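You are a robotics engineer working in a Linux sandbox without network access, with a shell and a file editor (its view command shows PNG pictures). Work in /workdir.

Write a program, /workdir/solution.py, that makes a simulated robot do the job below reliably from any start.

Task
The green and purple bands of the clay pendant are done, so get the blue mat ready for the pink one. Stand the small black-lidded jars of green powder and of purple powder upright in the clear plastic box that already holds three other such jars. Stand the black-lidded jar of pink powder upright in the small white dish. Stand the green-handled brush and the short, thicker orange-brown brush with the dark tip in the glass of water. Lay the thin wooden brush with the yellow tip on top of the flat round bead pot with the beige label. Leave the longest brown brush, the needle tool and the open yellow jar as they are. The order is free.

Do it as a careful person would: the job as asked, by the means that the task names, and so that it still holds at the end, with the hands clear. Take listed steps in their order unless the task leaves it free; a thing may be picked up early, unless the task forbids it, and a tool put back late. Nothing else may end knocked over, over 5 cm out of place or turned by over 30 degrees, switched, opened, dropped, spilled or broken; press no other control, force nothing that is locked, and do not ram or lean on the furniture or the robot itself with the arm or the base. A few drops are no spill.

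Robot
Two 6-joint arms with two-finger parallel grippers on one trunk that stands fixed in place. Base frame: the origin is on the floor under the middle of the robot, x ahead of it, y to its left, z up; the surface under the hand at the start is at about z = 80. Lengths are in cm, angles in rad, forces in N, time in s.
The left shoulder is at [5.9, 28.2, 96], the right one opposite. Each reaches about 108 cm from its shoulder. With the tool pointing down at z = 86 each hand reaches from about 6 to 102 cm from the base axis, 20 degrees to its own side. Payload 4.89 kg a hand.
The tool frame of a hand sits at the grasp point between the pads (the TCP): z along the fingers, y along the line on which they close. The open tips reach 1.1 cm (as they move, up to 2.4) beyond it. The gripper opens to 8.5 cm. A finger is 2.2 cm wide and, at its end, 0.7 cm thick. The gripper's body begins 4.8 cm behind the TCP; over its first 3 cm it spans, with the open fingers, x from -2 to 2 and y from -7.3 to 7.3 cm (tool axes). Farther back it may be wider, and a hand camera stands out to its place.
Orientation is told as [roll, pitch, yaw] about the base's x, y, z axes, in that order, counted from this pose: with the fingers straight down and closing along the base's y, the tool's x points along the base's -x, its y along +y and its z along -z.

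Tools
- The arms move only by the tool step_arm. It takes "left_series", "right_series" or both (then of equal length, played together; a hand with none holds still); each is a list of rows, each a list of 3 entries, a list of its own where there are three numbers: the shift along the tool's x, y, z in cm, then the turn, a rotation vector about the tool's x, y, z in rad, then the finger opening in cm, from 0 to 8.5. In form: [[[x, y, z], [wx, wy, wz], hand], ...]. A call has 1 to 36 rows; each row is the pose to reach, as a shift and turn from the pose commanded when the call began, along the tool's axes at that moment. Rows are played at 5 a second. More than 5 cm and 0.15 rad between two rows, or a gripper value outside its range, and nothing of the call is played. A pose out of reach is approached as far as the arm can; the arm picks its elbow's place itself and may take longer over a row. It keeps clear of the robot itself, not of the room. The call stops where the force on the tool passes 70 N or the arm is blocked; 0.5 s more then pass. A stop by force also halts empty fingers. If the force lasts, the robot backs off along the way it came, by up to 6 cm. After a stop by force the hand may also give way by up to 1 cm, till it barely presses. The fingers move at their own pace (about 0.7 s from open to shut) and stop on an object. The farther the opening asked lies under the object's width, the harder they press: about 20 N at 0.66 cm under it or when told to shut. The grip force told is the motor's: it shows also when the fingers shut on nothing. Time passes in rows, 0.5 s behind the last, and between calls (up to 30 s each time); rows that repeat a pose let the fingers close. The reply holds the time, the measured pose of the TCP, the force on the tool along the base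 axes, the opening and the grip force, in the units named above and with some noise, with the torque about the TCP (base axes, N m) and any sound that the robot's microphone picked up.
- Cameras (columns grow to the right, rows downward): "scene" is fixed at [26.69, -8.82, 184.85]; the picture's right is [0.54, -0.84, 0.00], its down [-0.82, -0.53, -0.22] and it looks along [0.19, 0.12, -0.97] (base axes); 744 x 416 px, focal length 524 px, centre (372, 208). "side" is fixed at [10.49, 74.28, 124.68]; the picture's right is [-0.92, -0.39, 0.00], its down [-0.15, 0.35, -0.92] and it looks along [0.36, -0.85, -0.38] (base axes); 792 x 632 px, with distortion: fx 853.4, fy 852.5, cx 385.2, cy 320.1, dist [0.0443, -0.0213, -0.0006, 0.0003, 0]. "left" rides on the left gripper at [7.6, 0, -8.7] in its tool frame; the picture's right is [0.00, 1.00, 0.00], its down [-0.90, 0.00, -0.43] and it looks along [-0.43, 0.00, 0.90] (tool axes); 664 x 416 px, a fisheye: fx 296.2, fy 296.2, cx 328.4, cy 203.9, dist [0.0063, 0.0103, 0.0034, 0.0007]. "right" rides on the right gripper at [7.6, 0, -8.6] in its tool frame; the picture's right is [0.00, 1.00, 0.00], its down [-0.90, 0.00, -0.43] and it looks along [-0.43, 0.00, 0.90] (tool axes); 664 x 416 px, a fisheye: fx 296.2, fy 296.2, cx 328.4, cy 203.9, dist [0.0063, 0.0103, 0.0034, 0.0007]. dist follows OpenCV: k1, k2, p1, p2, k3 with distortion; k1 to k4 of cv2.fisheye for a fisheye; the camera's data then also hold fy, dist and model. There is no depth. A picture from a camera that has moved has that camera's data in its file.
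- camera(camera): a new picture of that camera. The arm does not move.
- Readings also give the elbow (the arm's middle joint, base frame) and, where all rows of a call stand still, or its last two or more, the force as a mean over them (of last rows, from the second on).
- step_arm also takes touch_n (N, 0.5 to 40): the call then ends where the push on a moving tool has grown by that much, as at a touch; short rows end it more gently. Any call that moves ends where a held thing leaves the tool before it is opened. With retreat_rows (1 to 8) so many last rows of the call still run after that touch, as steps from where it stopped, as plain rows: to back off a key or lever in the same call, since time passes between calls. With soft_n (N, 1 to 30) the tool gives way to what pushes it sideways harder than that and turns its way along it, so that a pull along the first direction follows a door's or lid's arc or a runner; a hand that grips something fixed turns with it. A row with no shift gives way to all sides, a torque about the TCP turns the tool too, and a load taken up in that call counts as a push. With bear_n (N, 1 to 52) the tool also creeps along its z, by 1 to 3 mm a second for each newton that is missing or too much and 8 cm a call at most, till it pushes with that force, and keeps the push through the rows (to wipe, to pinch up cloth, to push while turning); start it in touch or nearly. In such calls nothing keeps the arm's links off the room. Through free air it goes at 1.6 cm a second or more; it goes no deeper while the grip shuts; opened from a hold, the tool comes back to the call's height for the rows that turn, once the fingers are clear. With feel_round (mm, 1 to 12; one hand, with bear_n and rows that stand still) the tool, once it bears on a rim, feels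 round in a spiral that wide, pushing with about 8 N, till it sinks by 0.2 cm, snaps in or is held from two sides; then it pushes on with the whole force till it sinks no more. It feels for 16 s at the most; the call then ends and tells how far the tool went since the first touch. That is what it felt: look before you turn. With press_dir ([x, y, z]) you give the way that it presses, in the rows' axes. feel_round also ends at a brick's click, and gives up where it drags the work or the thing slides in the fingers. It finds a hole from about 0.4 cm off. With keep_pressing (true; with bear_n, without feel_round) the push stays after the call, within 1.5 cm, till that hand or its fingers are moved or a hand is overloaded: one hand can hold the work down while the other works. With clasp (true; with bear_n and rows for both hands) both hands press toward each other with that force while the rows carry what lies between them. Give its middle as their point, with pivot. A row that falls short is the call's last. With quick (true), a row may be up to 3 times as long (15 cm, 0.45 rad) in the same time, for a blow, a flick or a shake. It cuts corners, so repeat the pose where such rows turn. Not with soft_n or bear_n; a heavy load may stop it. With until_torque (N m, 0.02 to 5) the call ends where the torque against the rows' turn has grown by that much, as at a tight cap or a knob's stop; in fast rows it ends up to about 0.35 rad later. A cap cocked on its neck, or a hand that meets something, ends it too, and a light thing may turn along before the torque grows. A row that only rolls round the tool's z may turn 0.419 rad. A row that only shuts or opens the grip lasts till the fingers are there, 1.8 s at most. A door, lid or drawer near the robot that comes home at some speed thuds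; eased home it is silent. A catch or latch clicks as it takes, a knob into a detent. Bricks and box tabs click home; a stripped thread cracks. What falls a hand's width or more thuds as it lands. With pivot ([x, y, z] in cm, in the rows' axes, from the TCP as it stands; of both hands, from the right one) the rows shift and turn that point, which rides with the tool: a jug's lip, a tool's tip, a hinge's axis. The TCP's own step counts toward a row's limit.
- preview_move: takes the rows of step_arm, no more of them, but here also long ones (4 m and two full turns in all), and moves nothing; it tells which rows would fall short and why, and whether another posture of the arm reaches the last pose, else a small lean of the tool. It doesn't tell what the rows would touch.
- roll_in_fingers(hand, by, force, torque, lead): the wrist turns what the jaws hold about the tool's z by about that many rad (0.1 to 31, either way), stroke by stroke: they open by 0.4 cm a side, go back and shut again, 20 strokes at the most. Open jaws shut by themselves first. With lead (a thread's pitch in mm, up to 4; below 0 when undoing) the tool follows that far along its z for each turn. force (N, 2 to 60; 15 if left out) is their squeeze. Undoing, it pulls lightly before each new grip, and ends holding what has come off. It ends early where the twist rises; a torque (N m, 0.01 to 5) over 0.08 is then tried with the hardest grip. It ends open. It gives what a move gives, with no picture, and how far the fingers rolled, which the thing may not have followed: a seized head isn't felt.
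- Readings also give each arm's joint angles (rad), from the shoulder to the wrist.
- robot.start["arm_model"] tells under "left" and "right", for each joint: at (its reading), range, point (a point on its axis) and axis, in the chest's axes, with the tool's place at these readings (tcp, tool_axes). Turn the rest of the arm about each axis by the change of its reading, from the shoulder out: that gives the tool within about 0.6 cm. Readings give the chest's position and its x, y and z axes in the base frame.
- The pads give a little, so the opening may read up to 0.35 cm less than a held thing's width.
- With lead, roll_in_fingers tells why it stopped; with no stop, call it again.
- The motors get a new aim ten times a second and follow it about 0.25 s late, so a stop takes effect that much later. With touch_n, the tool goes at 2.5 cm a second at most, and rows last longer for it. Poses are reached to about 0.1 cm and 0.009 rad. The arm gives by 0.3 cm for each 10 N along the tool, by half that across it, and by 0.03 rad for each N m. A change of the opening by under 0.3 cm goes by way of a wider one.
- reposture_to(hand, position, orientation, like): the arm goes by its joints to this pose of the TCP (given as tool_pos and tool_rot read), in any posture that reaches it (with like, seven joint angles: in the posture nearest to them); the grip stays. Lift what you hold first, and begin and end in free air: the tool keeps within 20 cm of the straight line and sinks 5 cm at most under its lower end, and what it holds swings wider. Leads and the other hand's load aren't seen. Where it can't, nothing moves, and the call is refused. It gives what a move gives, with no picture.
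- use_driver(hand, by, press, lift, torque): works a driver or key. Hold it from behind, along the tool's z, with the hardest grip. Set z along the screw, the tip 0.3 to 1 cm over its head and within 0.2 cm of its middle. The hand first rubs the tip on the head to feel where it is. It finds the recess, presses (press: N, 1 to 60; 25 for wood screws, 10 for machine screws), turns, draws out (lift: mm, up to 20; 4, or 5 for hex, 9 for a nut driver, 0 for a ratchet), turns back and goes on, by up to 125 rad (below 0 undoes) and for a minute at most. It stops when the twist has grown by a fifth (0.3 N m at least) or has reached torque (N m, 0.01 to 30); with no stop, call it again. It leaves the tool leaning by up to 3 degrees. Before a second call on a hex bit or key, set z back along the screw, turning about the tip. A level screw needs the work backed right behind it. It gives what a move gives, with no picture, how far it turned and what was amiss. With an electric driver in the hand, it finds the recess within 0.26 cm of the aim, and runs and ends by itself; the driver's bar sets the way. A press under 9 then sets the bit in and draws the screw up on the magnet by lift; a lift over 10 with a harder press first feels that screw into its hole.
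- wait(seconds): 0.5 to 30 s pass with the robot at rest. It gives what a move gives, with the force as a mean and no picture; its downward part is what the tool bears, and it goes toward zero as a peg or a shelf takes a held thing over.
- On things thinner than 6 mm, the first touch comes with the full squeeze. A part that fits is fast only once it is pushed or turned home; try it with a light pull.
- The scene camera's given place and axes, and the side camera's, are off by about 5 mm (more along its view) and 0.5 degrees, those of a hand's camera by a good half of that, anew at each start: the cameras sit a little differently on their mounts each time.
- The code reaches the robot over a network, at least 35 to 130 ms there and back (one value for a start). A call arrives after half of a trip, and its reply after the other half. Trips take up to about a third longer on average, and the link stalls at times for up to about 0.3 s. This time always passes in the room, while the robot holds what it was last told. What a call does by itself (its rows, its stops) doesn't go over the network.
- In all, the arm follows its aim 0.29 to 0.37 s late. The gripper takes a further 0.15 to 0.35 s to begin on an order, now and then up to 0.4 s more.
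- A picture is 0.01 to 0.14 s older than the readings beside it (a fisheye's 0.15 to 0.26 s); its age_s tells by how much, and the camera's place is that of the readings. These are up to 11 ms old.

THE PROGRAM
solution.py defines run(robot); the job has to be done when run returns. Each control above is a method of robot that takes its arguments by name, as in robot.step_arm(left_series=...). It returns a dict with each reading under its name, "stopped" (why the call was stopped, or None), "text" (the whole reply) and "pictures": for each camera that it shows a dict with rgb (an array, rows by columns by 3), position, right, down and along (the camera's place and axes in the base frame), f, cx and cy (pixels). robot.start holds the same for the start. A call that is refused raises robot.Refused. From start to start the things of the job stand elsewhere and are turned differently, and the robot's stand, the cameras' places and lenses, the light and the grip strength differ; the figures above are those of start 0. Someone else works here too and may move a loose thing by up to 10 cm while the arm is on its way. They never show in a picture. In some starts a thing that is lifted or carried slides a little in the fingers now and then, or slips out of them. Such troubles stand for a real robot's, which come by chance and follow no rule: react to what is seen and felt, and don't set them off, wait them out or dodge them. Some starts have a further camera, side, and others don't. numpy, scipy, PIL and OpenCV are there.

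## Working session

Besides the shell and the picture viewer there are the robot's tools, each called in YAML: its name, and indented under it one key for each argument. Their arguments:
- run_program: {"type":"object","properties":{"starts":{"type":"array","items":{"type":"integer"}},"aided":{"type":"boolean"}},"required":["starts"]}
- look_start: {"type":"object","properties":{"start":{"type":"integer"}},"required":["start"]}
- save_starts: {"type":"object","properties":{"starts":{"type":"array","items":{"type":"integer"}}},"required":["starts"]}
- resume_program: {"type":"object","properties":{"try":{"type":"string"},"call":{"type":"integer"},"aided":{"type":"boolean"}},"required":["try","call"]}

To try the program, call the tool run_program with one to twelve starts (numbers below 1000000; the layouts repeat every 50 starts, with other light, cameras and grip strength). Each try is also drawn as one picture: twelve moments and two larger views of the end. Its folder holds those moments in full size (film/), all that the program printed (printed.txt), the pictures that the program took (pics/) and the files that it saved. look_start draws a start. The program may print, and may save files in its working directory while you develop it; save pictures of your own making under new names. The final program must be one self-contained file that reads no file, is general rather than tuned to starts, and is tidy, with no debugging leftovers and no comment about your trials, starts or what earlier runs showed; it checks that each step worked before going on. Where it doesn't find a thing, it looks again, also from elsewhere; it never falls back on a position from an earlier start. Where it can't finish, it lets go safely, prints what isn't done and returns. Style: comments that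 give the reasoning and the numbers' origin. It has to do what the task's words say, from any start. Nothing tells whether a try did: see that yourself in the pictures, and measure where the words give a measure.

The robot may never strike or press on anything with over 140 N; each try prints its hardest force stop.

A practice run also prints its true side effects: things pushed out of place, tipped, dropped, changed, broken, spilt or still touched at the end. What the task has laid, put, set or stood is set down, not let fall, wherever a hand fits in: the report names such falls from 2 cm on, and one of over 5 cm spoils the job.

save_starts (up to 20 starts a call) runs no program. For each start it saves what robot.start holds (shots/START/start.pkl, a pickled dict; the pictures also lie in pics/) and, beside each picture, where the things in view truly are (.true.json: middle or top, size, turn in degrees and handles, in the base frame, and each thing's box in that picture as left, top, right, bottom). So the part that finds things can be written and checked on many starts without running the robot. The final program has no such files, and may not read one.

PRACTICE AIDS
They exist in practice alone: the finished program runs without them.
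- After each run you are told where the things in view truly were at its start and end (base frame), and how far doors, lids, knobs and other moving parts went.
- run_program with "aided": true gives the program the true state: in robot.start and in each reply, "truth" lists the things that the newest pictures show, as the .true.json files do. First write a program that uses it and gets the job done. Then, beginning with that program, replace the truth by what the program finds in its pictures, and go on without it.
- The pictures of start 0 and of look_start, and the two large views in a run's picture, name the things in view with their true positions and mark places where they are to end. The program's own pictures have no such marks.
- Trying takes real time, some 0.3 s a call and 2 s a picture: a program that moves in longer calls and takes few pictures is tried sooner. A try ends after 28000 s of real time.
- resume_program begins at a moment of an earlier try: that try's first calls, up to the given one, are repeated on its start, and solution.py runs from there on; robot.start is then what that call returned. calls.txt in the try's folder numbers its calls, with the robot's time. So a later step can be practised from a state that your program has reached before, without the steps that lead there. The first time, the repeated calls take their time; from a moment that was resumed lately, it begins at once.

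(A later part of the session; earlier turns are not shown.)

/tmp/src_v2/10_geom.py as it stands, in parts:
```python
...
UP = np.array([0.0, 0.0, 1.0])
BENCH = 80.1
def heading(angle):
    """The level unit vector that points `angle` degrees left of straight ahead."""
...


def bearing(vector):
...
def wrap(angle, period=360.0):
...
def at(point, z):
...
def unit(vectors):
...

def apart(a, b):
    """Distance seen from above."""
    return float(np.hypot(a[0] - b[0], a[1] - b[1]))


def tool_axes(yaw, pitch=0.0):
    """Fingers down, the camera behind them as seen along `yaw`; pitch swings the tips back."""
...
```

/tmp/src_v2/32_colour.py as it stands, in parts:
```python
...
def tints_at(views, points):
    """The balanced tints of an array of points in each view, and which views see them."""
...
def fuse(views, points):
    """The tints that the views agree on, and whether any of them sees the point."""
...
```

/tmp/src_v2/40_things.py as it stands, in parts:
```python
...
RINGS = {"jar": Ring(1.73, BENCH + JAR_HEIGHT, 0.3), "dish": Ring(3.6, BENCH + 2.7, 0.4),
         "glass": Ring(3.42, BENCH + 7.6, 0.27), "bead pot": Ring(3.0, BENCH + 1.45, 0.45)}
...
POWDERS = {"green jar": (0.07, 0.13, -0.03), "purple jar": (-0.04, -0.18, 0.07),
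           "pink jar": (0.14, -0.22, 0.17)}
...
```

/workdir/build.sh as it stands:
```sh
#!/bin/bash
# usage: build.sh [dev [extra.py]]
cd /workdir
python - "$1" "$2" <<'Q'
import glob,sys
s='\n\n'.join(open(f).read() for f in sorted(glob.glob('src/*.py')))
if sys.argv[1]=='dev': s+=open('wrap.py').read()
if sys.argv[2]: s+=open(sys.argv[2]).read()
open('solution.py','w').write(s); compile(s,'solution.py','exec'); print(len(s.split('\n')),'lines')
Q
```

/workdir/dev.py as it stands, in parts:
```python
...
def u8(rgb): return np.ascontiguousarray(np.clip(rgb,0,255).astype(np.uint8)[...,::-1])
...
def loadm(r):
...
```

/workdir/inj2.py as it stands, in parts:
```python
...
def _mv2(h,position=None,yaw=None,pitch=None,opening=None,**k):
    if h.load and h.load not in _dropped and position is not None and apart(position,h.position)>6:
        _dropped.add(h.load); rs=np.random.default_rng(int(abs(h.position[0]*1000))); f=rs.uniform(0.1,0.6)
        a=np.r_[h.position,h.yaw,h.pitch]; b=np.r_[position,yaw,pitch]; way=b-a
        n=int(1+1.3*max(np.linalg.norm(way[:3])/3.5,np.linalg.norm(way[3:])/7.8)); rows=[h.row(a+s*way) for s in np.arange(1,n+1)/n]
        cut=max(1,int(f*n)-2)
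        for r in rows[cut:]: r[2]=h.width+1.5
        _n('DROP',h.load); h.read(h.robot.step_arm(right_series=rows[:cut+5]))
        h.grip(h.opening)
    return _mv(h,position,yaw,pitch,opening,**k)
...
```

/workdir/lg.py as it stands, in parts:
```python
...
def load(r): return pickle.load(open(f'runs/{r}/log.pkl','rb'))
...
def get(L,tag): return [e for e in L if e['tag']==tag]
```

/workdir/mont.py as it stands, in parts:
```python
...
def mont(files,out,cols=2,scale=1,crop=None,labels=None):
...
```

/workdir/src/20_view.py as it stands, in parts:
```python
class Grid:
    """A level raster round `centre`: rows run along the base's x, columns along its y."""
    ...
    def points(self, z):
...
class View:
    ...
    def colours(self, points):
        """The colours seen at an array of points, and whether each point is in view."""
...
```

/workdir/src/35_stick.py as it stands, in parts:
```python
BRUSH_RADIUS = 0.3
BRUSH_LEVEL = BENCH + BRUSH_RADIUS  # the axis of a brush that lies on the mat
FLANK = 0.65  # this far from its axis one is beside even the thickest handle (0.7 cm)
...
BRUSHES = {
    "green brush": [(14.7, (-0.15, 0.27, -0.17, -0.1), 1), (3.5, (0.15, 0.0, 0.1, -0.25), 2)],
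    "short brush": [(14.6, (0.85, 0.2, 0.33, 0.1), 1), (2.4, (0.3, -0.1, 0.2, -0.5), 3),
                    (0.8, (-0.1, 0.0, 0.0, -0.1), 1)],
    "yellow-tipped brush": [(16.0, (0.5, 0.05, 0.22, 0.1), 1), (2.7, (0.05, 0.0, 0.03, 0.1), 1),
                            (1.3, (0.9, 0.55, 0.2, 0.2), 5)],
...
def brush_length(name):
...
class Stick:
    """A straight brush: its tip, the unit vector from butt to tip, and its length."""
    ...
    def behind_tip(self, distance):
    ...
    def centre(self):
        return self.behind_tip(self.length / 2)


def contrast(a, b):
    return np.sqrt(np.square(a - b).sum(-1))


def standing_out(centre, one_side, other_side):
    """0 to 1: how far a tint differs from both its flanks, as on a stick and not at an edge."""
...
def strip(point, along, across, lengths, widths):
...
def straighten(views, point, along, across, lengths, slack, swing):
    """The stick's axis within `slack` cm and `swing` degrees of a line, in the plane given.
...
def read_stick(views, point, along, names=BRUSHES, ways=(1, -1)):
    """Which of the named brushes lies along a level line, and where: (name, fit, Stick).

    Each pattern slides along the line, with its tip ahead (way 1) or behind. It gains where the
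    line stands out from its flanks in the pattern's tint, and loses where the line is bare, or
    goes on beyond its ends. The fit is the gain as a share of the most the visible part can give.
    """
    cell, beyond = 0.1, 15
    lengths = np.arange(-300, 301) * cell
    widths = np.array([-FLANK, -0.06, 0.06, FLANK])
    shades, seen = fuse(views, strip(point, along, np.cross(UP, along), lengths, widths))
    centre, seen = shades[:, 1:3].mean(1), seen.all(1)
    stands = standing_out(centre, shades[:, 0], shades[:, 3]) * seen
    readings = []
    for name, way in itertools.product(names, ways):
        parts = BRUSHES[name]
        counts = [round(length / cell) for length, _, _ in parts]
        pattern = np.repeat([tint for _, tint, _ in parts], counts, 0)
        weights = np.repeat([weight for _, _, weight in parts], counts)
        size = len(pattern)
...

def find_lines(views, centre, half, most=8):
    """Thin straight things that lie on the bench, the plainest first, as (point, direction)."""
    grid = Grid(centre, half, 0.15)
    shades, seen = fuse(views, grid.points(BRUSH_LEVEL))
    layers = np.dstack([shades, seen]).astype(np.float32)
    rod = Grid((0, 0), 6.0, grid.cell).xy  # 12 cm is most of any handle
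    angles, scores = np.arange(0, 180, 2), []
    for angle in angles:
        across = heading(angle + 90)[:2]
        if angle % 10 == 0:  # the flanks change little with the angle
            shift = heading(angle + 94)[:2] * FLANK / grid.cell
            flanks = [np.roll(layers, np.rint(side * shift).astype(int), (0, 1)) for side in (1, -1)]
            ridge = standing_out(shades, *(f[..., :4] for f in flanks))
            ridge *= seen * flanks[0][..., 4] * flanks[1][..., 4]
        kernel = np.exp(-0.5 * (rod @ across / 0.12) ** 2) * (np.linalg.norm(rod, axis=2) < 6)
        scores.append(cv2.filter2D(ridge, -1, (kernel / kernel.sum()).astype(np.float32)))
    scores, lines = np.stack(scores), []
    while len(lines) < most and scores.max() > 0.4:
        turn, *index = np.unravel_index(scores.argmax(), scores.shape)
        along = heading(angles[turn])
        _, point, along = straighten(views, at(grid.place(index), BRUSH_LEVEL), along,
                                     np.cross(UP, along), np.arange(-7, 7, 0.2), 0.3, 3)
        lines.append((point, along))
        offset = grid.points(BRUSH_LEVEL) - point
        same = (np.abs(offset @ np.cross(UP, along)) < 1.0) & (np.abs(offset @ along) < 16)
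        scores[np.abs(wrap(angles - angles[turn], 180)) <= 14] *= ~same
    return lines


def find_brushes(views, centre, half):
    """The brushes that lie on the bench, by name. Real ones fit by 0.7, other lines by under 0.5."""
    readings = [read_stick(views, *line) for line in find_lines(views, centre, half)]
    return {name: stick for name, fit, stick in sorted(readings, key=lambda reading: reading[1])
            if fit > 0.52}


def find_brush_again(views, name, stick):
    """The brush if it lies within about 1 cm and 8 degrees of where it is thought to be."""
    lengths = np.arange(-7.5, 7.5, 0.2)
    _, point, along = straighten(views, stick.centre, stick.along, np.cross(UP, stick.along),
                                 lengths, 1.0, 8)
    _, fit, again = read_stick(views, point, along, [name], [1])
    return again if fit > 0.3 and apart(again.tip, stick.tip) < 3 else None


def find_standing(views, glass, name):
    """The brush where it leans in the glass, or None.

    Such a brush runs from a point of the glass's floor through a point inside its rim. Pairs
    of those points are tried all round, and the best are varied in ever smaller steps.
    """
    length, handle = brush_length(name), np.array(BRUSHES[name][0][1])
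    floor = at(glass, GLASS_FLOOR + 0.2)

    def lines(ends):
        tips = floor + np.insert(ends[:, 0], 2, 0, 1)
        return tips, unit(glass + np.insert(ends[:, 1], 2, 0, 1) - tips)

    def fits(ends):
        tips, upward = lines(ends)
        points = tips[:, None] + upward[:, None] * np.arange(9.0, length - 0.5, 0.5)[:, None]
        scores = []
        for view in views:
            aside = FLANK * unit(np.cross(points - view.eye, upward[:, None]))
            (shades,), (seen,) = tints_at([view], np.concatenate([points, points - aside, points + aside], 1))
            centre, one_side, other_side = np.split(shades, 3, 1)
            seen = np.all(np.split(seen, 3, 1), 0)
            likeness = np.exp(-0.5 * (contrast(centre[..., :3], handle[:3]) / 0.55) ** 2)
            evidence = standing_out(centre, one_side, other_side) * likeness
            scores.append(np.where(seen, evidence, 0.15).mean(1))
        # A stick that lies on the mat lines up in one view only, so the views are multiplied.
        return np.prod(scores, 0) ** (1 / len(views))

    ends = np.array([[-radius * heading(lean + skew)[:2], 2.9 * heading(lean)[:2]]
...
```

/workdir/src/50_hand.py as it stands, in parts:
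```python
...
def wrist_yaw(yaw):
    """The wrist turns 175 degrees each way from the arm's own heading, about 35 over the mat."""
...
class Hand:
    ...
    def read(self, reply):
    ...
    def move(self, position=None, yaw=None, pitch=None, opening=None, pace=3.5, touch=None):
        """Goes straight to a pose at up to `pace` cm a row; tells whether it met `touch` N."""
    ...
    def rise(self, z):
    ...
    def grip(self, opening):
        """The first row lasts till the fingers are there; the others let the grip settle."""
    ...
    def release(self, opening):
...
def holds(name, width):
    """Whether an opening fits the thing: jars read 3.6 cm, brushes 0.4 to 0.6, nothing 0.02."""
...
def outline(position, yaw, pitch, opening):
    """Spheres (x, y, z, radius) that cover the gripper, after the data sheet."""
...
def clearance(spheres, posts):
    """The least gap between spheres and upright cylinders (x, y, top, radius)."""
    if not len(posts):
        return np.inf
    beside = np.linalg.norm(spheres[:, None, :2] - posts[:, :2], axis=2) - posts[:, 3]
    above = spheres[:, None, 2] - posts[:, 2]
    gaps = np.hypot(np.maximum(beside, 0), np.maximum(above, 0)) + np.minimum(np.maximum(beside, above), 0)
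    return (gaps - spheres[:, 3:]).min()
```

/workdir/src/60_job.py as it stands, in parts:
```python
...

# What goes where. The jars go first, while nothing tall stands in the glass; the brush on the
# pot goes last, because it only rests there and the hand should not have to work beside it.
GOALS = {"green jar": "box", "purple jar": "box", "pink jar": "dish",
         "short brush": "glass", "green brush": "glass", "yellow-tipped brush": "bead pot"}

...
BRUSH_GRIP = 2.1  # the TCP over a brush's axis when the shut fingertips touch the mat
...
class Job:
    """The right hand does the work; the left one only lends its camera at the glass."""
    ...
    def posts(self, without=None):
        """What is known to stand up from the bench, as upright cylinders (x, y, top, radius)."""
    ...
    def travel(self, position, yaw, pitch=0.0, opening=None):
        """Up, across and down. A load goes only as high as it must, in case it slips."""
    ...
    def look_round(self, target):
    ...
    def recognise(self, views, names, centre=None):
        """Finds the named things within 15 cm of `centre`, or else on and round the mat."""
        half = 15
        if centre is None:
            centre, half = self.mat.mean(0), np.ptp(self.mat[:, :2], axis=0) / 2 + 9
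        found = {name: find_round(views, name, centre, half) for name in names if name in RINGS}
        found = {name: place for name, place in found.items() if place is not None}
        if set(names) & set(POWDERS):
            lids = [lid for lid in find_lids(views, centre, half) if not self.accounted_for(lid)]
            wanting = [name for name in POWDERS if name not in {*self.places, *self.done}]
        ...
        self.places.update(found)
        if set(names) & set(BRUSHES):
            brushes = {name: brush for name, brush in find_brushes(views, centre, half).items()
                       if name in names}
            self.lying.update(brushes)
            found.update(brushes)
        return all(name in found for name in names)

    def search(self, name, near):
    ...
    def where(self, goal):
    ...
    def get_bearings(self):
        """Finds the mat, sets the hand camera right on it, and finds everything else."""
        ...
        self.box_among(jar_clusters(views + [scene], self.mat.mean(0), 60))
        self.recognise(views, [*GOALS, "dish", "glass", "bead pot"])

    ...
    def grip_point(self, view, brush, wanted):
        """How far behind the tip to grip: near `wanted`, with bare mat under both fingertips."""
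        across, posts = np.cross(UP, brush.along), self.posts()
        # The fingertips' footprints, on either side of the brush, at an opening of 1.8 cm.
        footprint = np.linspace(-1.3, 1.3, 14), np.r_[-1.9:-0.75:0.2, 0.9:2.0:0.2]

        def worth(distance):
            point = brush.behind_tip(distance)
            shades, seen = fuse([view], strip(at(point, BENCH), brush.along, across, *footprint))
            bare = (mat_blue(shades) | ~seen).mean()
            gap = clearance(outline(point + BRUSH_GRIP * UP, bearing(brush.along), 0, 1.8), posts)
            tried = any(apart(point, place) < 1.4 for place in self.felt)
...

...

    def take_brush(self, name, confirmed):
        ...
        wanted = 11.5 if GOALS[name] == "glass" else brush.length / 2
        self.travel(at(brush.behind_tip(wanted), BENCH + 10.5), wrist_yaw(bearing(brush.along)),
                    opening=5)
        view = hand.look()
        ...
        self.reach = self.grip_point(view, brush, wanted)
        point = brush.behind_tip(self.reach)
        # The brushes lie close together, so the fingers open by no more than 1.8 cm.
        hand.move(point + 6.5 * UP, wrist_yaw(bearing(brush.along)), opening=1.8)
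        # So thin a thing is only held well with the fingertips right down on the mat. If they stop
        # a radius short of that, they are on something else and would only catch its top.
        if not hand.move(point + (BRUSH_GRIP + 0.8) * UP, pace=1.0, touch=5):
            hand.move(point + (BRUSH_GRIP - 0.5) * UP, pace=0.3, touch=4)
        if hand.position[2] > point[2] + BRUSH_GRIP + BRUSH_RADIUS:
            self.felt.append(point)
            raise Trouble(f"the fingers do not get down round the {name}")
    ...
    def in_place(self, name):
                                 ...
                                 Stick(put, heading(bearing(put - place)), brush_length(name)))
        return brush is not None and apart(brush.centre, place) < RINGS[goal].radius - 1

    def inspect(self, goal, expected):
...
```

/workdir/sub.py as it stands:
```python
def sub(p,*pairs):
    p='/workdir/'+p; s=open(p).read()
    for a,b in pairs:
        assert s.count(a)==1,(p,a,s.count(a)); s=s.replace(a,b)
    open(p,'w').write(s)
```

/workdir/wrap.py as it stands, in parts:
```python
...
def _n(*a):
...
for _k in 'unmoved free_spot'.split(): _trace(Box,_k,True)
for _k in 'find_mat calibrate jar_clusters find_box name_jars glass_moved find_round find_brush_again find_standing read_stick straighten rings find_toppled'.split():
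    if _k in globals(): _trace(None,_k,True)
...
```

```bash
cd /workdir && cat > probe3.py <<'E'

# Collects views of brushes that lie wherever they fell, for testing the finder offline.
NM={'short brush':'short paint brush','green brush':'thin paint brush','yellow-tipped brush':'round paint brush'}
def _run(robot):
    job=Job(robot); job.get_bearings(); hand=job.hand; rs=np.random.default_rng(int(job.mat[0,0]*100)%1000)
    pot=job.places['bead pot']; cases=[]
    for i in range(24):
        name=list(NM)[i%3]; t=_T[NM[name]]; c=np.array(t['centre'])
        if c[2]<80 or c[2]>84: continue
        try:
            job.travel(c+6*UP,wrist_yaw(t['yaw']),0,1.8); hand.move(c+1.7*UP,pace=0.6,touch=4); hand.grip(0.0)
            if not holds(name,hand.width): hand.release(1.8); continue
            goal=at(pot+(rs.uniform(-10,1),rs.uniform(-4,8),0),BENCH+8)
            hand.rise(BENCH+12); hand.move(at(goal,BENCH+12),rs.uniform(-80,100)); hand.move(goal,touch=2,pace=1.0); hand.release(2.5)
            n=len(_LOG); job.look_round(at(goal+(rs.normal(0,3),rs.normal(0,3),0),BENCH)); cases.append((name,n))
        except Trouble as e: _n('X',e); hand.release(3.0); hand.rise(BENCH+16)
    _pk.dump(cases,open('cases.pkl','wb')); print(len(cases))
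E
./build.sh dev probe3.py
```

```text
1508 lines
```

run_program:
  starts: [51,62,70]
  aided: true

```text
start 51: the program ran to its end; ended at 527 s after 234 calls; force stops 0; side effects: brush used tipped; brush used on the floor; brush used doesn't lie flat; picture: runs/018_start51/film.png
truly, at the start (base frame, cm): green mica jar middle [65.0, -8.0, 81.8], turned 35.0 degrees; clear pigment box top [73.9, -25.7, 80.1], turned -116.0 degrees; purple mica jar middle [60.3, 24.9, 81.8], turned 92.0 degrees; pink mica jar middle [65.5, 18.1, 81.8], turned 28.0 degrees; mixing dish top [51.2, 25.7, 80.5], turned -152.0 degrees; thin paint brush middle [52.4, 6.7, 80.4], turned -69.0 degrees; water cup top [49.5, -6.9, 80.6], turned -90.0 degrees; round paint brush middle [46.2, 6.5, 80.4], turned 92.0 degrees; bead pot middle [62.2, 1.6, 80.7], turned 67.0 degrees; short paint brush middle [49.2, 4.5, 80.4], turned -79.0 degrees; gold mica jar lid middle [68.8, -26.5, 83.0], turned -13.0 degrees; silver mica jar middle [71.9, -23.3, 81.9], turned 163.0 degrees; silver mica jar lid middle [72.3, -22.1, 81.9], turned 163.0 degrees; copper mica jar lid middle [72.7, -26.5, 81.9], turned -155.0 degrees; gold mica jar middle [68.8, -26.5, 81.8], turned -13.0 degrees; clay offcut middle [68.1, -30.8, 81.8], turned -116.0 degrees
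truly, at the end (base frame, cm): green mica jar middle [65.0, -8.0, 81.8], turned 35.0 degrees; clear pigment box top [73.9, -25.7, 80.1], turned -116.0 degrees; purple mica jar middle [60.3, 24.9, 81.8], turned 92.0 degrees; pink mica jar middle [65.6, 18.1, 81.8], turned 27.0 degrees; mixing dish top [51.2, 25.7, 80.5], turned -152.0 degrees; thin paint brush middle [58.7, 3.1, 82.0], turned -76.0 degrees; water cup top [49.3, -7.0, 80.6], turned -88.0 degrees; round paint brush middle [25.7, 5.9, 3.9], turned 176.0 degrees; bead pot middle [62.6, 2.1, 80.7], turned 66.0 degrees; short paint brush middle [63.1, -2.9, 80.9], turned -7.0 degrees; yellow mica jar middle [56.0, 5.6, 81.8], turned 161.0 degrees; bead pot lid middle [62.6, 2.1, 81.2], turned 66.0 degrees; yellow mica jar lid middle [58.3, 8.4, 80.8], turned -92.0 degrees; silicone mat middle [58.5, 7.4, 80.1], turned -90.0 degrees; needle tool middle [61.9, 8.8, 80.5], turned -32.0 degrees; pink mica jar lid middle [65.6, 18.1, 83.0], turned 27.0 degrees
8

start 62: the program ran to its end; ended at 550 s after 235 calls; force stops 0; side effects: needle tool was pushed out of place; ink pad/cap is still touched; picture: runs/018_start62/film.png
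truly, at the start (base frame, cm): green mica jar middle [60.0, -3.0, 81.8], turned 35.0 degrees; clear pigment box top [68.9, -20.6, 80.1], turned -116.0 degrees; purple mica jar middle [55.3, 29.9, 81.8], turned 92.0 degrees; pink mica jar middle [60.5, 23.1, 81.8], turned 28.0 degrees; mixing dish top [46.4, 30.7, 80.5], turned -67.0 degrees; thin paint brush middle [47.4, 11.7, 80.4], turned -69.0 degrees; water cup top [44.5, -1.9, 80.6], turned -90.0 degrees; round paint brush middle [41.2, 11.5, 80.4], turned 92.0 degrees; bead pot middle [57.2, 6.6, 80.7], turned 67.0 degrees; short paint brush middle [44.2, 9.5, 80.4], turned -79.0 degrees; purple mica jar lid middle [55.3, 29.9, 83.0], turned 92.0 degrees; mixing dish middle [46.4, 30.7, 81.5], turned -67.0 degrees; clay scrap middle [54.0, -29.4, 84.6], turned 168.0 degrees; gold mica jar lid middle [63.8, -21.5, 83.0], turned -13.0 degrees; clear plastic bag middle [53.8, -29.3, 84.5]; clay scrap middle [53.8, -29.6, 83.9], turned -124.0 degrees
truly, at the end (base frame, cm): green mica jar middle [60.0, -3.0, 81.8], turned 35.0 degrees; clear pigment box top [68.9, -20.6, 80.1], turned -116.0 degrees; purple mica jar middle [55.3, 29.9, 81.8], turned 92.0 degrees; pink mica jar middle [60.2, 23.5, 81.8], turned 16.0 degrees; mixing dish top [46.4, 30.7, 80.5], turned -67.0 degrees; thin paint brush middle [47.7, 11.6, 81.6], turned 40.0 degrees; water cup top [44.4, -2.0, 80.6], turned -88.0 degrees; round paint brush middle [58.8, 12.0, 80.9], turned -31.0 degrees; bead pot middle [57.2, 6.5, 80.7], turned 67.0 degrees; short paint brush middle [49.8, 16.9, 81.0], turned 141.0 degrees; needle tool middle [56.9, 14.1, 80.5], turned -37.0 degrees; bead pot lid middle [57.2, 6.5, 81.2], turned 67.0 degrees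; silicone mat middle [53.5, 12.4, 80.1], turned -90.0 degrees; black ink pad lid middle [64.7, 16.8, 81.2], turned -100.0 degrees; letter stamp middle [64.2, 7.1, 80.5], turned 169.0 degrees; black ink pad middle [64.7, 16.8, 80.7], turned -100.0 degrees
8

start 70: the program ran to its end; ended at 450 s after 201 calls; force stops 0; side effects: none; picture: runs/018_start70/film.png
truly, at the start (base frame, cm): green mica jar middle [55.0, -8.0, 81.8], turned 35.0 degrees; clear pigment box top [63.9, -25.6, 80.1], turned -116.0 degrees; purple mica jar middle [50.3, 24.9, 81.8], turned 92.0 degrees; pink mica jar middle [55.5, 18.1, 81.8], turned 28.0 degrees; mixing dish top [40.8, 25.1, 80.5], turned 87.0 degrees; thin paint brush middle [42.4, 6.7, 80.4], turned -69.0 degrees; water cup top [39.5, -6.9, 80.6], turned -90.0 degrees; round paint brush middle [36.2, 6.5, 80.4], turned 92.0 degrees; bead pot middle [52.2, 1.6, 80.7], turned 67.0 degrees; short paint brush middle [39.2, 4.5, 80.4], turned -79.0 degrees; silver mica jar lid middle [62.3, -22.1, 81.9], turned 163.0 degrees; gold mica jar lid middle [58.8, -26.5, 83.0], turned -13.0 degrees; silver mica jar middle [61.9, -23.3, 81.9], turned 163.0 degrees; copper mica jar lid middle [62.7, -26.5, 81.9], turned -155.0 degrees; green mica jar lid middle [55.0, -8.0, 83.0], turned 35.0 degrees; clear plastic box middle [63.9, -25.6, 81.8], turned -116.0 degrees
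truly, at the end (base frame, cm): green mica jar middle [55.0, -8.0, 81.8], turned 35.0 degrees; clear pigment box top [63.9, -25.6, 80.1], turned -116.0 degrees; purple mica jar middle [50.3, 24.9, 81.8], turned 92.0 degrees; pink mica jar middle [55.5, 18.1, 81.8], turned 28.0 degrees; mixing dish top [40.8, 25.1, 80.5], turned 87.0 degrees; thin paint brush middle [45.5, 2.9, 80.4], turned 31.0 degrees; water cup top [39.4, -7.0, 80.6], turned -88.0 degrees; round paint brush middle [50.3, -2.5, 80.4], turned -3.0 degrees; bead pot middle [52.4, 2.7, 80.7], turned 68.0 degrees; short paint brush middle [44.3, -2.8, 80.4], turned -2.0 degrees; bead pot lid middle [52.4, 2.7, 81.2], turned 68.0 degrees; glitter pot lid middle [47.6, -8.0, 80.9], turned -70.0 degrees; glitter pot middle [47.6, -8.0, 80.6], turned -70.0 degrees; green mica jar lid middle [55.0, -8.0, 83.0], turned 35.0 degrees; letter stamp middle [58.5, -5.1, 80.5], turned 177.0 degrees; yellow mica jar middle [46.2, 5.7, 81.8], turned 161.0 degrees
4
```

```bash
cd /workdir && grep -h "^ *#\|X \|TRUTH" runs/018_start70/trace.txt | sed -n '40,75p' | cut -c1-140
```

```text
TRUTH thin paint brush [52.9  2.9 81.8] yaw -75.0 tilt 0
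#46 r t 119.2 [52.65, 3.04, 96.32] [ -0. -73.] w 2.48 F [-0.1, -0.2, 0.2]   
#47 r t 121.7 [48.35, 1.14, 95.93] [  -8. -110.] w 8.51 F [-0.6, 0.7, -0.3]   
#49 r t 125.9 [48.1, 0.8, 96.1] [ -8. -25.] w 8.51 F [-0.5, 0.0, 0.6]   
#51 r t 130.1 [48.15, 0.66, 96.12] [-8. 60.] w 8.51 F [-1.0, 0.0, 0.0]   
#53 r t 132.5 [36.16, 6.65, 96.07] [-0. 92.] w 1.8 F [-0.3, 0.3, 0.0]   
#54 r t 134.3 [36.28, 6.51, 86.41] [-0. 92.] w 1.8 F [0.5, -0.7, -0.3]   
#55 r t 137.3 [36.11, 6.5, 82.54] [-0. 92.] w 1.8 F [-0.4, 0.1, 0.4] 4  11 : TOUCH 
#56 r t 139.5 [36.11, 6.5, 82.55] [-0. 92.] w 0.51 F [0.4, 0.2, 0.0]   
#57 r t 141.3 [36.03, 6.57, 92.14] [-0. 92.] w 0.51 F [0.5, -0.3, -0.4]   
TRUTH round paint brush [36.   6.6 90. ] yaw 92.0 tilt 2
#58 r t 144.9 [49.42, -0.23, 92.03] [-0. 17.] w 0.51 F [-0.7, -0.2, 0.3]   
TRUTH round paint brush [49.5 -0.2 89.9] yaw 17.0 tilt 2
#59 r t 147.5 [49.36, -0.4, 88.14] [-0. 17.] w 0.51 F [0.0, 0.7, 0.3] 2  
TRUTH round paint brush [49.4 -0.4 86. ] yaw 17.0 tilt 1
#60 r t 149.8 [49.36, -0.4, 88.14] [-0. 17.] w 2.49 F [-0.4, 0.3, 0.5]   
TRUTH round paint brush [49.4 -0.3 81.8] yaw 15.0 tilt 8
#61 r t 151.4 [49.35, -0.29, 96.1] [-0. 17.] w 2.49 F [0.2, -0.2, -0.5]   
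#62 r t 154.8 [48.7, -3.33, 96.02] [-8. 85.] w 8.53 F [0.2, 0.2, 0.1]   
#64 r t 159.0 [48.39, -2.95, 96.09] [-8. -0.] w 8.53 F [-0.3, -0.4, -0.2]   
#66 r t 163.2 [48.63, -2.69, 96.13] [ -8. -85.] w 8.53 F [0.1, 0.0, 0.1]   
#68 r t 167.8 [44.2, -2.8, 96.1] [ 0. 11.] w 1.76 F [-0.6, 0.0, 0.5]   
#69 r t 169.6 [44.14, -2.7, 87.29] [ 0. 11.] w 1.76 F [-0.8, -0.3, 0.3]   
#70 r t 172.3 [44.23, -2.9, 83.77] [ 0. 11.] w 1.76 F [-1.1, 0.6, 0.9] 4  10 : TOUCH 
#71 r t 174.5 [44.23, -2.9, 83.88] [ 0. 11.] w 0.0 F [-1.5, -0.8, 3.8]   
TRUTH round paint brush [49.5 -0.7 81.8] yaw 14.0 tilt 92
TRUTH short paint brush [44.3 -3.  81.1] yaw 8.0 tilt 166
#72 r t 176.6 [44.23, -2.89, 83.79] [ 0. 11.] w 1.79 F [0.1, 0.0, 0.2]   
TRUTH round paint brush [49.5 -0.5 81.8] yaw 14.0 tilt 56
TRUTH short paint brush [44.3 -3.  80.4] yaw 7.0 tilt 135
#73 r t 178.6 [44.26, -2.96, 96.01] [ 0. 11.] w 1.79 F [0.4, 1.2, 0.6]   
TRUTH round paint brush [49.5 -0.5 81.8] yaw 14.0 tilt 47
#74 r t 182.6 [52.74, 3.19, 96.12] [  0. -75.] w 1.79 F [0.5, -0.7, 0.4]   
#75 r t 184.4 [52.98, 2.84, 87.78] [  0. -75.] w 1.79 F [-0.1, 0.7, 0.7]   
#76 r t 187.3 [52.86, 3.02, 83.98] [  0. -75.] w 1.79 F [-0.9, -1.2, 2.1] 4  11 : TOUCH 
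#77 r t 189.6 [52.85, 3.02, 84.01] [  0. -75.] w 0.52 F [-1.3, -0.6, 0.3]   
```

```bash
cd /workdir && python - <<'E'
from sub import sub
sub('src/35_stick.py',
('''    shades, seen = fuse(views, strip(point, along, np.cross(UP, along), lengths, widths))
    centre, seen = shades[:, 1:3]''','''    shades, seen = fuse(views, strip(point, along, beside(along), lengths, widths))
    centre, seen = shades[:, 1:3]'''),
('''straighten(views, stick.centre, stick.along, np.cross(UP, stick.along),
                                 lengths, 1.0, 8)''','''straighten(views, stick.centre, stick.along, beside(stick.along),
                                 lengths, 1.0, 8)'''),
('''                                     np.cross(UP, along), np.arange(-7, 7, 0.2), 0.3, 3)''','''                                     beside(along), np.arange(-7, 7, 0.2), 0.3, 3)'''),
('''np.abs(offset @ np.cross(UP, along))''','''np.abs(offset @ beside(along))'''),
('''def find_standing(views, glass, name):''','''def agreement(views, points, name):
    """How well each row of points runs along the named brush's handle in all the views at once."""
    handle, along = np.array(BRUSHES[name][0][1]), points[:, -1:] - points[:, :1]
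    scores = []
    for view in views:
        aside = FLANK * unit(np.cross(points - view.eye, along))
        (shades,), (seen,) = tints_at([view], np.hstack([points, points - aside, points + aside]))
        centre, one_side, other_side = np.split(shades, 3, 1)
        likeness = np.exp(-0.5 * (contrast(centre[..., :3], handle[:3]) / 0.55) ** 2)
        evidence = standing_out(centre, one_side, other_side) * likeness
        scores.append(np.where(np.all(np.split(seen, 3, 1), 0), evidence, 0.15).mean(1))
    # A line at the wrong height meets the brush in one view only, so the views are multiplied.
    return np.prod(scores, 0) ** (1 / len(views))


def find_propped(views, name, centre, half):
    """A brush that has fallen onto something up to a jar's height, or None.

    A single view shows it as a line on the bench. Two points of each such line are raised along
    that view's rays till the other views show the brush there too.
    """
    heights = Grid((1.8, 1.8), 1.8, 0.15).xy.reshape(-1, 2, 1)
    readings = []
    for view in views:
        for point, along in find_lines([view], centre, half):
            ends = point + np.outer((-6, 6), along)
            ends = ends + heights * (view.eye - ends) / (view.eye[2] - BRUSH_LEVEL)
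            lines = np.linspace(ends[:, 0], ends[:, 1], 25, axis=1)
            line = lines[agreement(views, lines, name).argmax()]
            readings.append(read_stick(views, line.mean(0), unit(line[-1] - line[0])))
    return readings


def find_standing(views, glass, name):'''),
('''    length, handle = brush_length(name), np.array(BRUSHES[name][0][1])
    floor = at''','''    length, floor = brush_length(name), at'''),
('''        points = tips[:, None] + upward[:, None] * np.arange(9.0, length - 0.5, 0.5)[:, None]
        scores = []
        for view in views:
            aside = FLANK * unit(np.cross(points - view.eye, upward[:, None]))
            (shades,), (seen,) = tints_at([view], np.concatenate([points, points - aside, points + aside], 1))
            centre, one_side, other_side = np.split(shades, 3, 1)
            seen = np.all(np.split(seen, 3, 1), 0)
            likeness = np.exp(-0.5 * (contrast(centre[..., :3], handle[:3]) / 0.55) ** 2)
            evidence = standing_out(centre, one_side, other_side) * likeness
            scores.append(np.where(seen, evidence, 0.15).mean(1))
        # A stick that lies on the mat lines up in one view only, so the views are multiplied.
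        return np.prod(scores, 0) ** (1 / len(views))
''','''        over_rim = np.arange(9.0, length - 0.5, 0.5)[:, None]
        return agreement(views, tips[:, None] + upward[:, None] * over_rim, name)
'''))
sub('src/10_geom.py',('''def apart(a, b):''','''def beside(along):
    """The level unit vector to the left of a direction."""
    return unit(np.cross(UP, along))


def apart(a, b):'''))
sub('src/50_hand.py',('''    beside = np.linalg.norm''','''    aside = np.linalg.norm'''),('''np.maximum(beside, 0)''','''np.maximum(aside, 0)'''),('''np.maximum(beside, above)''','''np.maximum(aside, above)'''))
E
cat > /tmp/t2.py <<'E'
import sys; sys.path.insert(0,'/workdir')
from dev import *
NM={'short brush':'short paint brush','green brush':'thin paint brush','yellow-tipped brush':'round paint brush'}
def err(s,t):
    if s is None: return '      -      '
    d=s.centre-np.array(t['centre']); return '%5.1f%5.2f%5.2f y%4.0f s%3.0f'%(d@s.along,d@beside(s.along),d[2],wrap(bearing(s.along)-t['yaw']),np.degrees(np.arcsin(-s.along[2])))
ims=[];lab=[]
for d in sorted(glob.glob('runs/018*')):
    r=d[5:]; L,Vs=loadm(r)
    for name,n in pickle.load(open(d+'/cases.pkl','rb')):
        vs=Vs[n:n+3]; t=L[n+2]['truth'][NM[name]]; c=at(L[n+1]['pos'],BENCH)
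        if t['centre'][2]<80: continue
        t0=time.time(); flat=find_brushes(vs,c,15).get(name); t1=time.time()
        rd=sorted([x for x in find_propped(vs,name,c,15) if x[0]==name],key=lambda x:-x[1])
        print(len(ims),name[:6],'z%.1f'%t['centre'][2],'| flat',err(flat,t),'| prop',*(['%.2f'%rd[0][1],err(rd[0][2],t)] if rd else ['-']),' other',['%.2f'%x[1] for x in rd if apart(x[2].centre,t['centre'])>2][:1],'%.1fs'%(time.time()-t1))
        g=Grid(t['centre'],11,0.09); ims.append(u8(vs[1].colours(g.points(t['centre'][2]))[0])); lab.append(f'{len(ims)-1} {name[:6]}')
mont(ims,'v/fallen.png',cols=5,labels=lab)
E
python /tmp/t2.py
```

```text
0 short  z80.9 | flat       -       | prop 0.61  -0.0 0.03-0.21 y  -0 s -2  other ['0.09'] 7.8s
1 green  z81.6 | flat       -       | prop 0.29  -1.4 0.01-0.11 y  -1 s  2  other ['0.27'] 8.3s
2 yellow z81.8 | flat       -       | prop 0.36   0.1 0.08-0.15 y   1 s -5  other ['0.08'] 8.1s
3 yellow z81.5 | flat       -       | prop 0.54  -0.2-0.03 0.51 y  -0 s -9  other ['0.24'] 8.0s
4 yellow z81.9 | flat       -       | prop 0.23   0.5-0.03-0.43 y  -2 s  8  other ['0.04'] 7.8s
5 yellow z81.8 | flat       -       | prop 0.56   0.1-0.09 0.38 y   1 s  1  other ['0.04'] 7.9s
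6 yellow z81.2 | flat       -       | prop 0.47  -0.0-0.07 0.47 y   0 s -6  other ['0.12'] 7.7s
7 green  z82.0 | flat       -       | prop 0.37  -0.0 0.08-0.11 y   0 s  8  other ['0.14'] 7.5s
8 short  z83.5 | flat       -       | prop 0.49  -0.1-0.03 0.03 y  -0 s 10  other ['0.00'] 7.9s
9 green  z80.4 | flat   0.1 0.12-0.00 y  -0 s  0 | prop 0.55   0.2 0.09 0.00 y   1 s  0  other ['0.33'] 7.9s
10 yellow z81.8 | flat       -       | prop 0.42  -0.310.97-1.02 y 116 s  4  other ['0.42'] 8.4s
11 green  z80.5 | flat       -       | prop 0.44  -0.5-0.04 0.03 y   0 s -2  other ['0.31'] 8.2s
12 yellow z81.0 | flat       -       | prop 0.61   0.1 0.05 0.32 y  -0 s -5  other ['-0.04'] 7.9s
13 yellow z80.9 | flat       -       | prop 0.47  -2.6-18.31 0.18 y  25 s  1  other ['0.47'] 7.9s
14 green  z81.1 | flat   0.2-0.05-0.70 y  -1 s -0 | prop 0.58   0.1-0.01-0.11 y  -1 s -3  other ['0.15'] 8.2s
15 green  z81.5 | flat       -       | prop 0.38  -0.0-0.06 0.12 y  -0 s-10  other ['0.28'] 7.8s
16 short  z81.2 | flat       -       | prop 0.35   0.1-0.03 0.56 y 179 s  3  other ['0.05'] 7.9s
17 green  z81.8 | flat       -       | prop 0.48   0.1-0.06 0.13 y  -0 s  1  other ['0.20'] 8.4s
18 yellow z81.8 | flat       -       | prop 0.38   0.0 0.15 0.34 y   0 s -7  other ['0.00'] 8.1s
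19 green  z80.4 | flat       -       | prop 0.46   0.1 0.09 0.11 y   1 s -1  other ['0.26'] 8.0s
```

View /workdir/v/fallen.png

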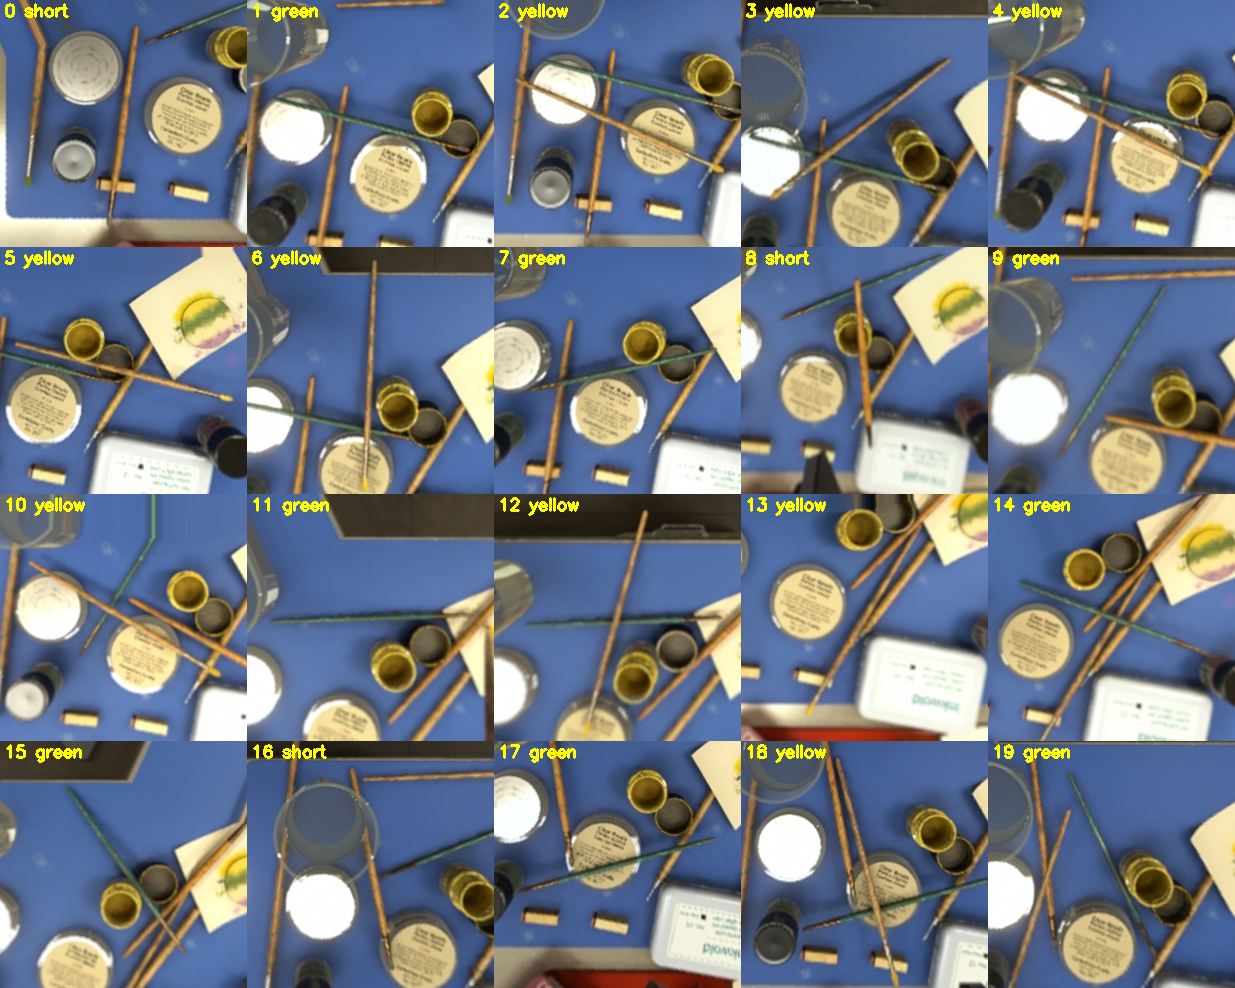

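```bash
cd /workdir && python - <<'E'
from sub import sub
s=open('src/35_stick.py').read()
a=s.index('def find_propped'); b=s.index('def find_standing')
s=s[:a]+'''def find_propped(views, name, centre, half, others):
    """A brush that has fallen onto something as high as the glass at most, or None.

    A single view shows it as a line on the bench. Two points of each such line are raised along
    that view's rays till the other views show the brush there too.
    """
    heights = Grid((3.6, 3.6), 4.0, 0.2).xy.reshape(-1, 2, 1)
    best, least = None, 0.3  # among other things a brush stands out half as well as on the mat
    for view in views:
        for point, along in find_lines([view], centre, half):
            if any(other.runs_through(point, along) for other in others):
                continue
            ends = point + np.outer((-6, 6), along)
            ends = ends + heights * (view.eye - ends) / (view.eye[2] - BRUSH_LEVEL)
            lines = np.linspace(ends[:, 0], ends[:, 1], 25, axis=1)
            scores = agreement(views, lines, name)
            line = lines[scores >= 0.9 * scores.max()].mean(0)  # the peak is as broad as the handle
            found, fit, brush = read_stick(views, line.mean(0), unit(line[-1] - line[0]))
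            if found == name and fit > least:
                best, least = brush, fit
    return best


'''+s[b:]
open('src/35_stick.py','w').write(s)
sub('src/35_stick.py',('''        return self.behind_tip(self.length / 2)
''','''        return self.behind_tip(self.length / 2)

    def runs_through(self, point, along):
        """Whether a line is this stick's own, to 0.5 cm and 5 degrees."""
        return (abs((point - self.centre) @ beside(self.along)) < 0.5
                and abs(wrap(bearing(along) - bearing(self.along), 180)) < 5)
'''))
sub('src/60_job.py',
('''            brushes = {name: brush for name, brush in find_brushes(views, centre, half).items()
                       if name in names}
            self.lying.update(brushes)
            found.update(brushes)
        return all(name in found for name in names)
''','''            self.lying.update({name: brush for name, brush in
                               find_brushes(views, centre, half).items() if name in names})
        for name in set(names) & set(BRUSHES) & set(GOALS) - set(self.lying):
            brush = find_propped(views, name, centre, half, self.lying.values())
            if brush is not None:
                self.lying[name] = brush
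        return set(names) <= {*self.places, *self.lying}
'''),
('''self.recognise(views, [*GOALS, "dish", "glass", "bead pot"])''','''self.recognise(views, [*POWDERS, *BRUSHES, "dish", "glass", "bead pot"])'''),
('''        across, posts = np.cross(UP, brush.along), self.posts()
''','''        yaw, posts = bearing(brush.along), self.posts()
'''),
('''strip(at(point, BENCH), brush.along, across, *footprint))''','''strip(at(point, BENCH), heading(yaw), heading(yaw + 90),
                                             *footprint))'''),
('''outline(point + BRUSH_GRIP * UP, bearing(brush.along), 0, 1.8)''','''outline(point + BRUSH_GRIP * UP, yaw, 0, 1.8)'''),
('''        self.travel(at(brush.behind_tip(wanted), BENCH + 10.5), wrist_yaw(bearing(brush.along)),
                    opening=5)''','''        self.travel(brush.behind_tip(wanted) + 10.2 * UP, wrist_yaw(bearing(brush.along)), opening=5)'''),
('''        point = brush.behind_tip(self.reach)
        # The brushes lie close together, so the fingers open by no more than 1.8 cm.
        hand.move(point + 6.5 * UP, wrist_yaw(bearing(brush.along)), opening=1.8)
''','''        point = brush.behind_tip(self.reach)
        yaw, slope = wrist_yaw(bearing(brush.along)), np.degrees(np.arcsin(-brush.along[2]))
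        down = tool_axes(yaw, slope)[:, 2]
        # The brushes lie close together, so the fingers open by no more than 1.8 cm.
        hand.move(point - 6.5 * down, yaw, slope, opening=1.8)
'''),
('''        if not hand.move(point + (BRUSH_GRIP + 0.8) * UP, pace=1.0, touch=5):
            hand.move(point + (BRUSH_GRIP - 0.5) * UP, pace=0.3, touch=4)
        if hand.position[2] > point[2] + BRUSH_GRIP + BRUSH_RADIUS:
''','''        if not hand.move(point - (BRUSH_GRIP + 0.8) * down, pace=1.0, touch=5):
            hand.move(point - (BRUSH_GRIP - 0.5) * down, pace=0.3, touch=4)
        if (point - hand.position) @ down > BRUSH_GRIP + BRUSH_RADIUS:
'''),
('''# What goes where. The jars go first, while nothing tall stands in the glass; the brush on the
# pot goes last, because it only rests there and the hand should not have to work beside it.
GOALS = {"green jar": "box", "purple jar": "box", "pink jar": "dish",
         "short brush": "glass", "green brush": "glass", "yellow-tipped brush": "bead pot"}''',
'''# What goes where. The glass is filled last, so that nothing has to be carried over the brushes
# that stand in it.
GOALS = {"green jar": "box", "purple jar": "box", "pink jar": "dish",
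         "yellow-tipped brush": "bead pot", "short brush": "glass", "green brush": "glass"}'''))
E
python - <<'E'
s=open('/tmp/t2.py').read()
a=s.index("        t0=time.time()"); 
s=s[:a]+'''        T=L[n+2]['truth']; O=[Stick(np.array(T[k]['centre'])+5*heading(T[k]['yaw']),heading(T[k]['yaw']),10) for k in ('long paint brush','needle tool') if k in T]
        b=find_propped(vs,name,c,15,O); print(len(ims),name[:6],'z%.1f'%t['centre'][2],err(b,t),end=' | ' if len(ims)%2==0 else '\\n'); ims.append(0)
'''
open('/tmp/t2.py','w').write(s)
E
python /tmp/t2.py
```

```text
0 short  z80.9   0.0-0.08 0.07 y  -1 s -3 | 1 green  z81.6       -      
2 yellow z81.8   0.4 0.08-0.17 y   0 s -2 | 3 yellow z81.5   0.1 0.03 0.21 y  -0 s -7
4 yellow z81.9   0.5-0.08-0.27 y  -1 s  3 | 5 yellow z81.8   0.1-0.05 0.17 y   1 s  1
6 yellow z81.2   0.2-0.06 0.04 y   0 s -5 | 7 green  z82.0   0.1 0.06 0.06 y   0 s  6
8 short  z83.5  -0.2-0.03 0.26 y  -1 s 10 | 9 green  z80.4   0.1 0.09 0.00 y  -0 s -1
10 yellow z81.8  -0.1 0.03 0.12 y   0 s -4 | 11 green  z80.5  -0.4-0.08 0.08 y   0 s -2
12 yellow z81.0   0.1-0.02 0.14 y  -0 s -5 | 13 yellow z80.9  -0.0-0.00 0.22 y  -0 s -1
14 green  z81.1  -0.0 0.02-0.12 y  -0 s -4 | 15 green  z81.5   0.1-0.06 0.15 y  -0 s -8
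16 short  z81.2   0.1-0.08 0.15 y 179 s  4 | 17 green  z81.8   0.1-0.06 0.08 y  -0 s  1
18 yellow z81.8   0.2 0.07 0.00 y  -0 s -7 | 19 green  z80.4   0.1 0.06 0.25 y   1 s -2
```

```bash
cd /workdir && python - <<'E'
from sub import sub
sub('src/35_stick.py',
('''def find_lines(views, centre, half, most=8):
    """Thin straight things that lie on the bench, the plainest first, as (point, direction)."""''',
'''def find_lines(views, centre, half, known):
    """Thin straight things on the bench, other than the known sticks, as (point, direction)."""'''),
('''    while len(lines) < most and''','''    while len(lines) < 8 and'''),
('''    return lines


def find_brushes(views, centre, half):''','''    return [line for line in lines if not any(stick.runs_through(*line) for stick in known)]


def find_brushes(views, centre, half, known):'''),
('''for line in find_lines(views, centre, half)]''','''for line in find_lines(views, centre, half, known)]'''),
('''def find_propped(views, name, centre, half, others):''','''def find_propped(views, name, centre, half, known):'''),
('''find_lines([view], centre, half):
            if any(other.runs_through(point, along) for other in others):
                continue
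''','''find_lines([view], centre, half, known):
'''))
sub('src/60_job.py',
('''            self.lying.update({name: brush for name, brush in
                               find_brushes(views, centre, half).items() if name in names})
''','''            brushes = find_brushes(views, centre, half, self.lying.values())
            self.lying.update({name: brushes[name] for name in names if name in brushes})
'''),
('''        return brush is not None and apart(brush.centre, place) < RINGS[goal].radius - 1
''','''        if brush is not None:
            self.lying[name] = brush
        return brush is not None and apart(brush.centre, place) < RINGS[goal].radius - 1
'''))
E
sed -i "s/find_brush_again find_standing/find_brush_again find_propped find_standing/" wrap.py
sed -i "s/if h.load and h.load not in _dropped/if h.load in BRUSHES and h.load not in _dropped/; s/f=rs.uniform(0.1,0.6)/f=rs.uniform(0.2,0.9)/" inj2.py
./build.sh dev inj2.py
```

```text
1546 lines
```

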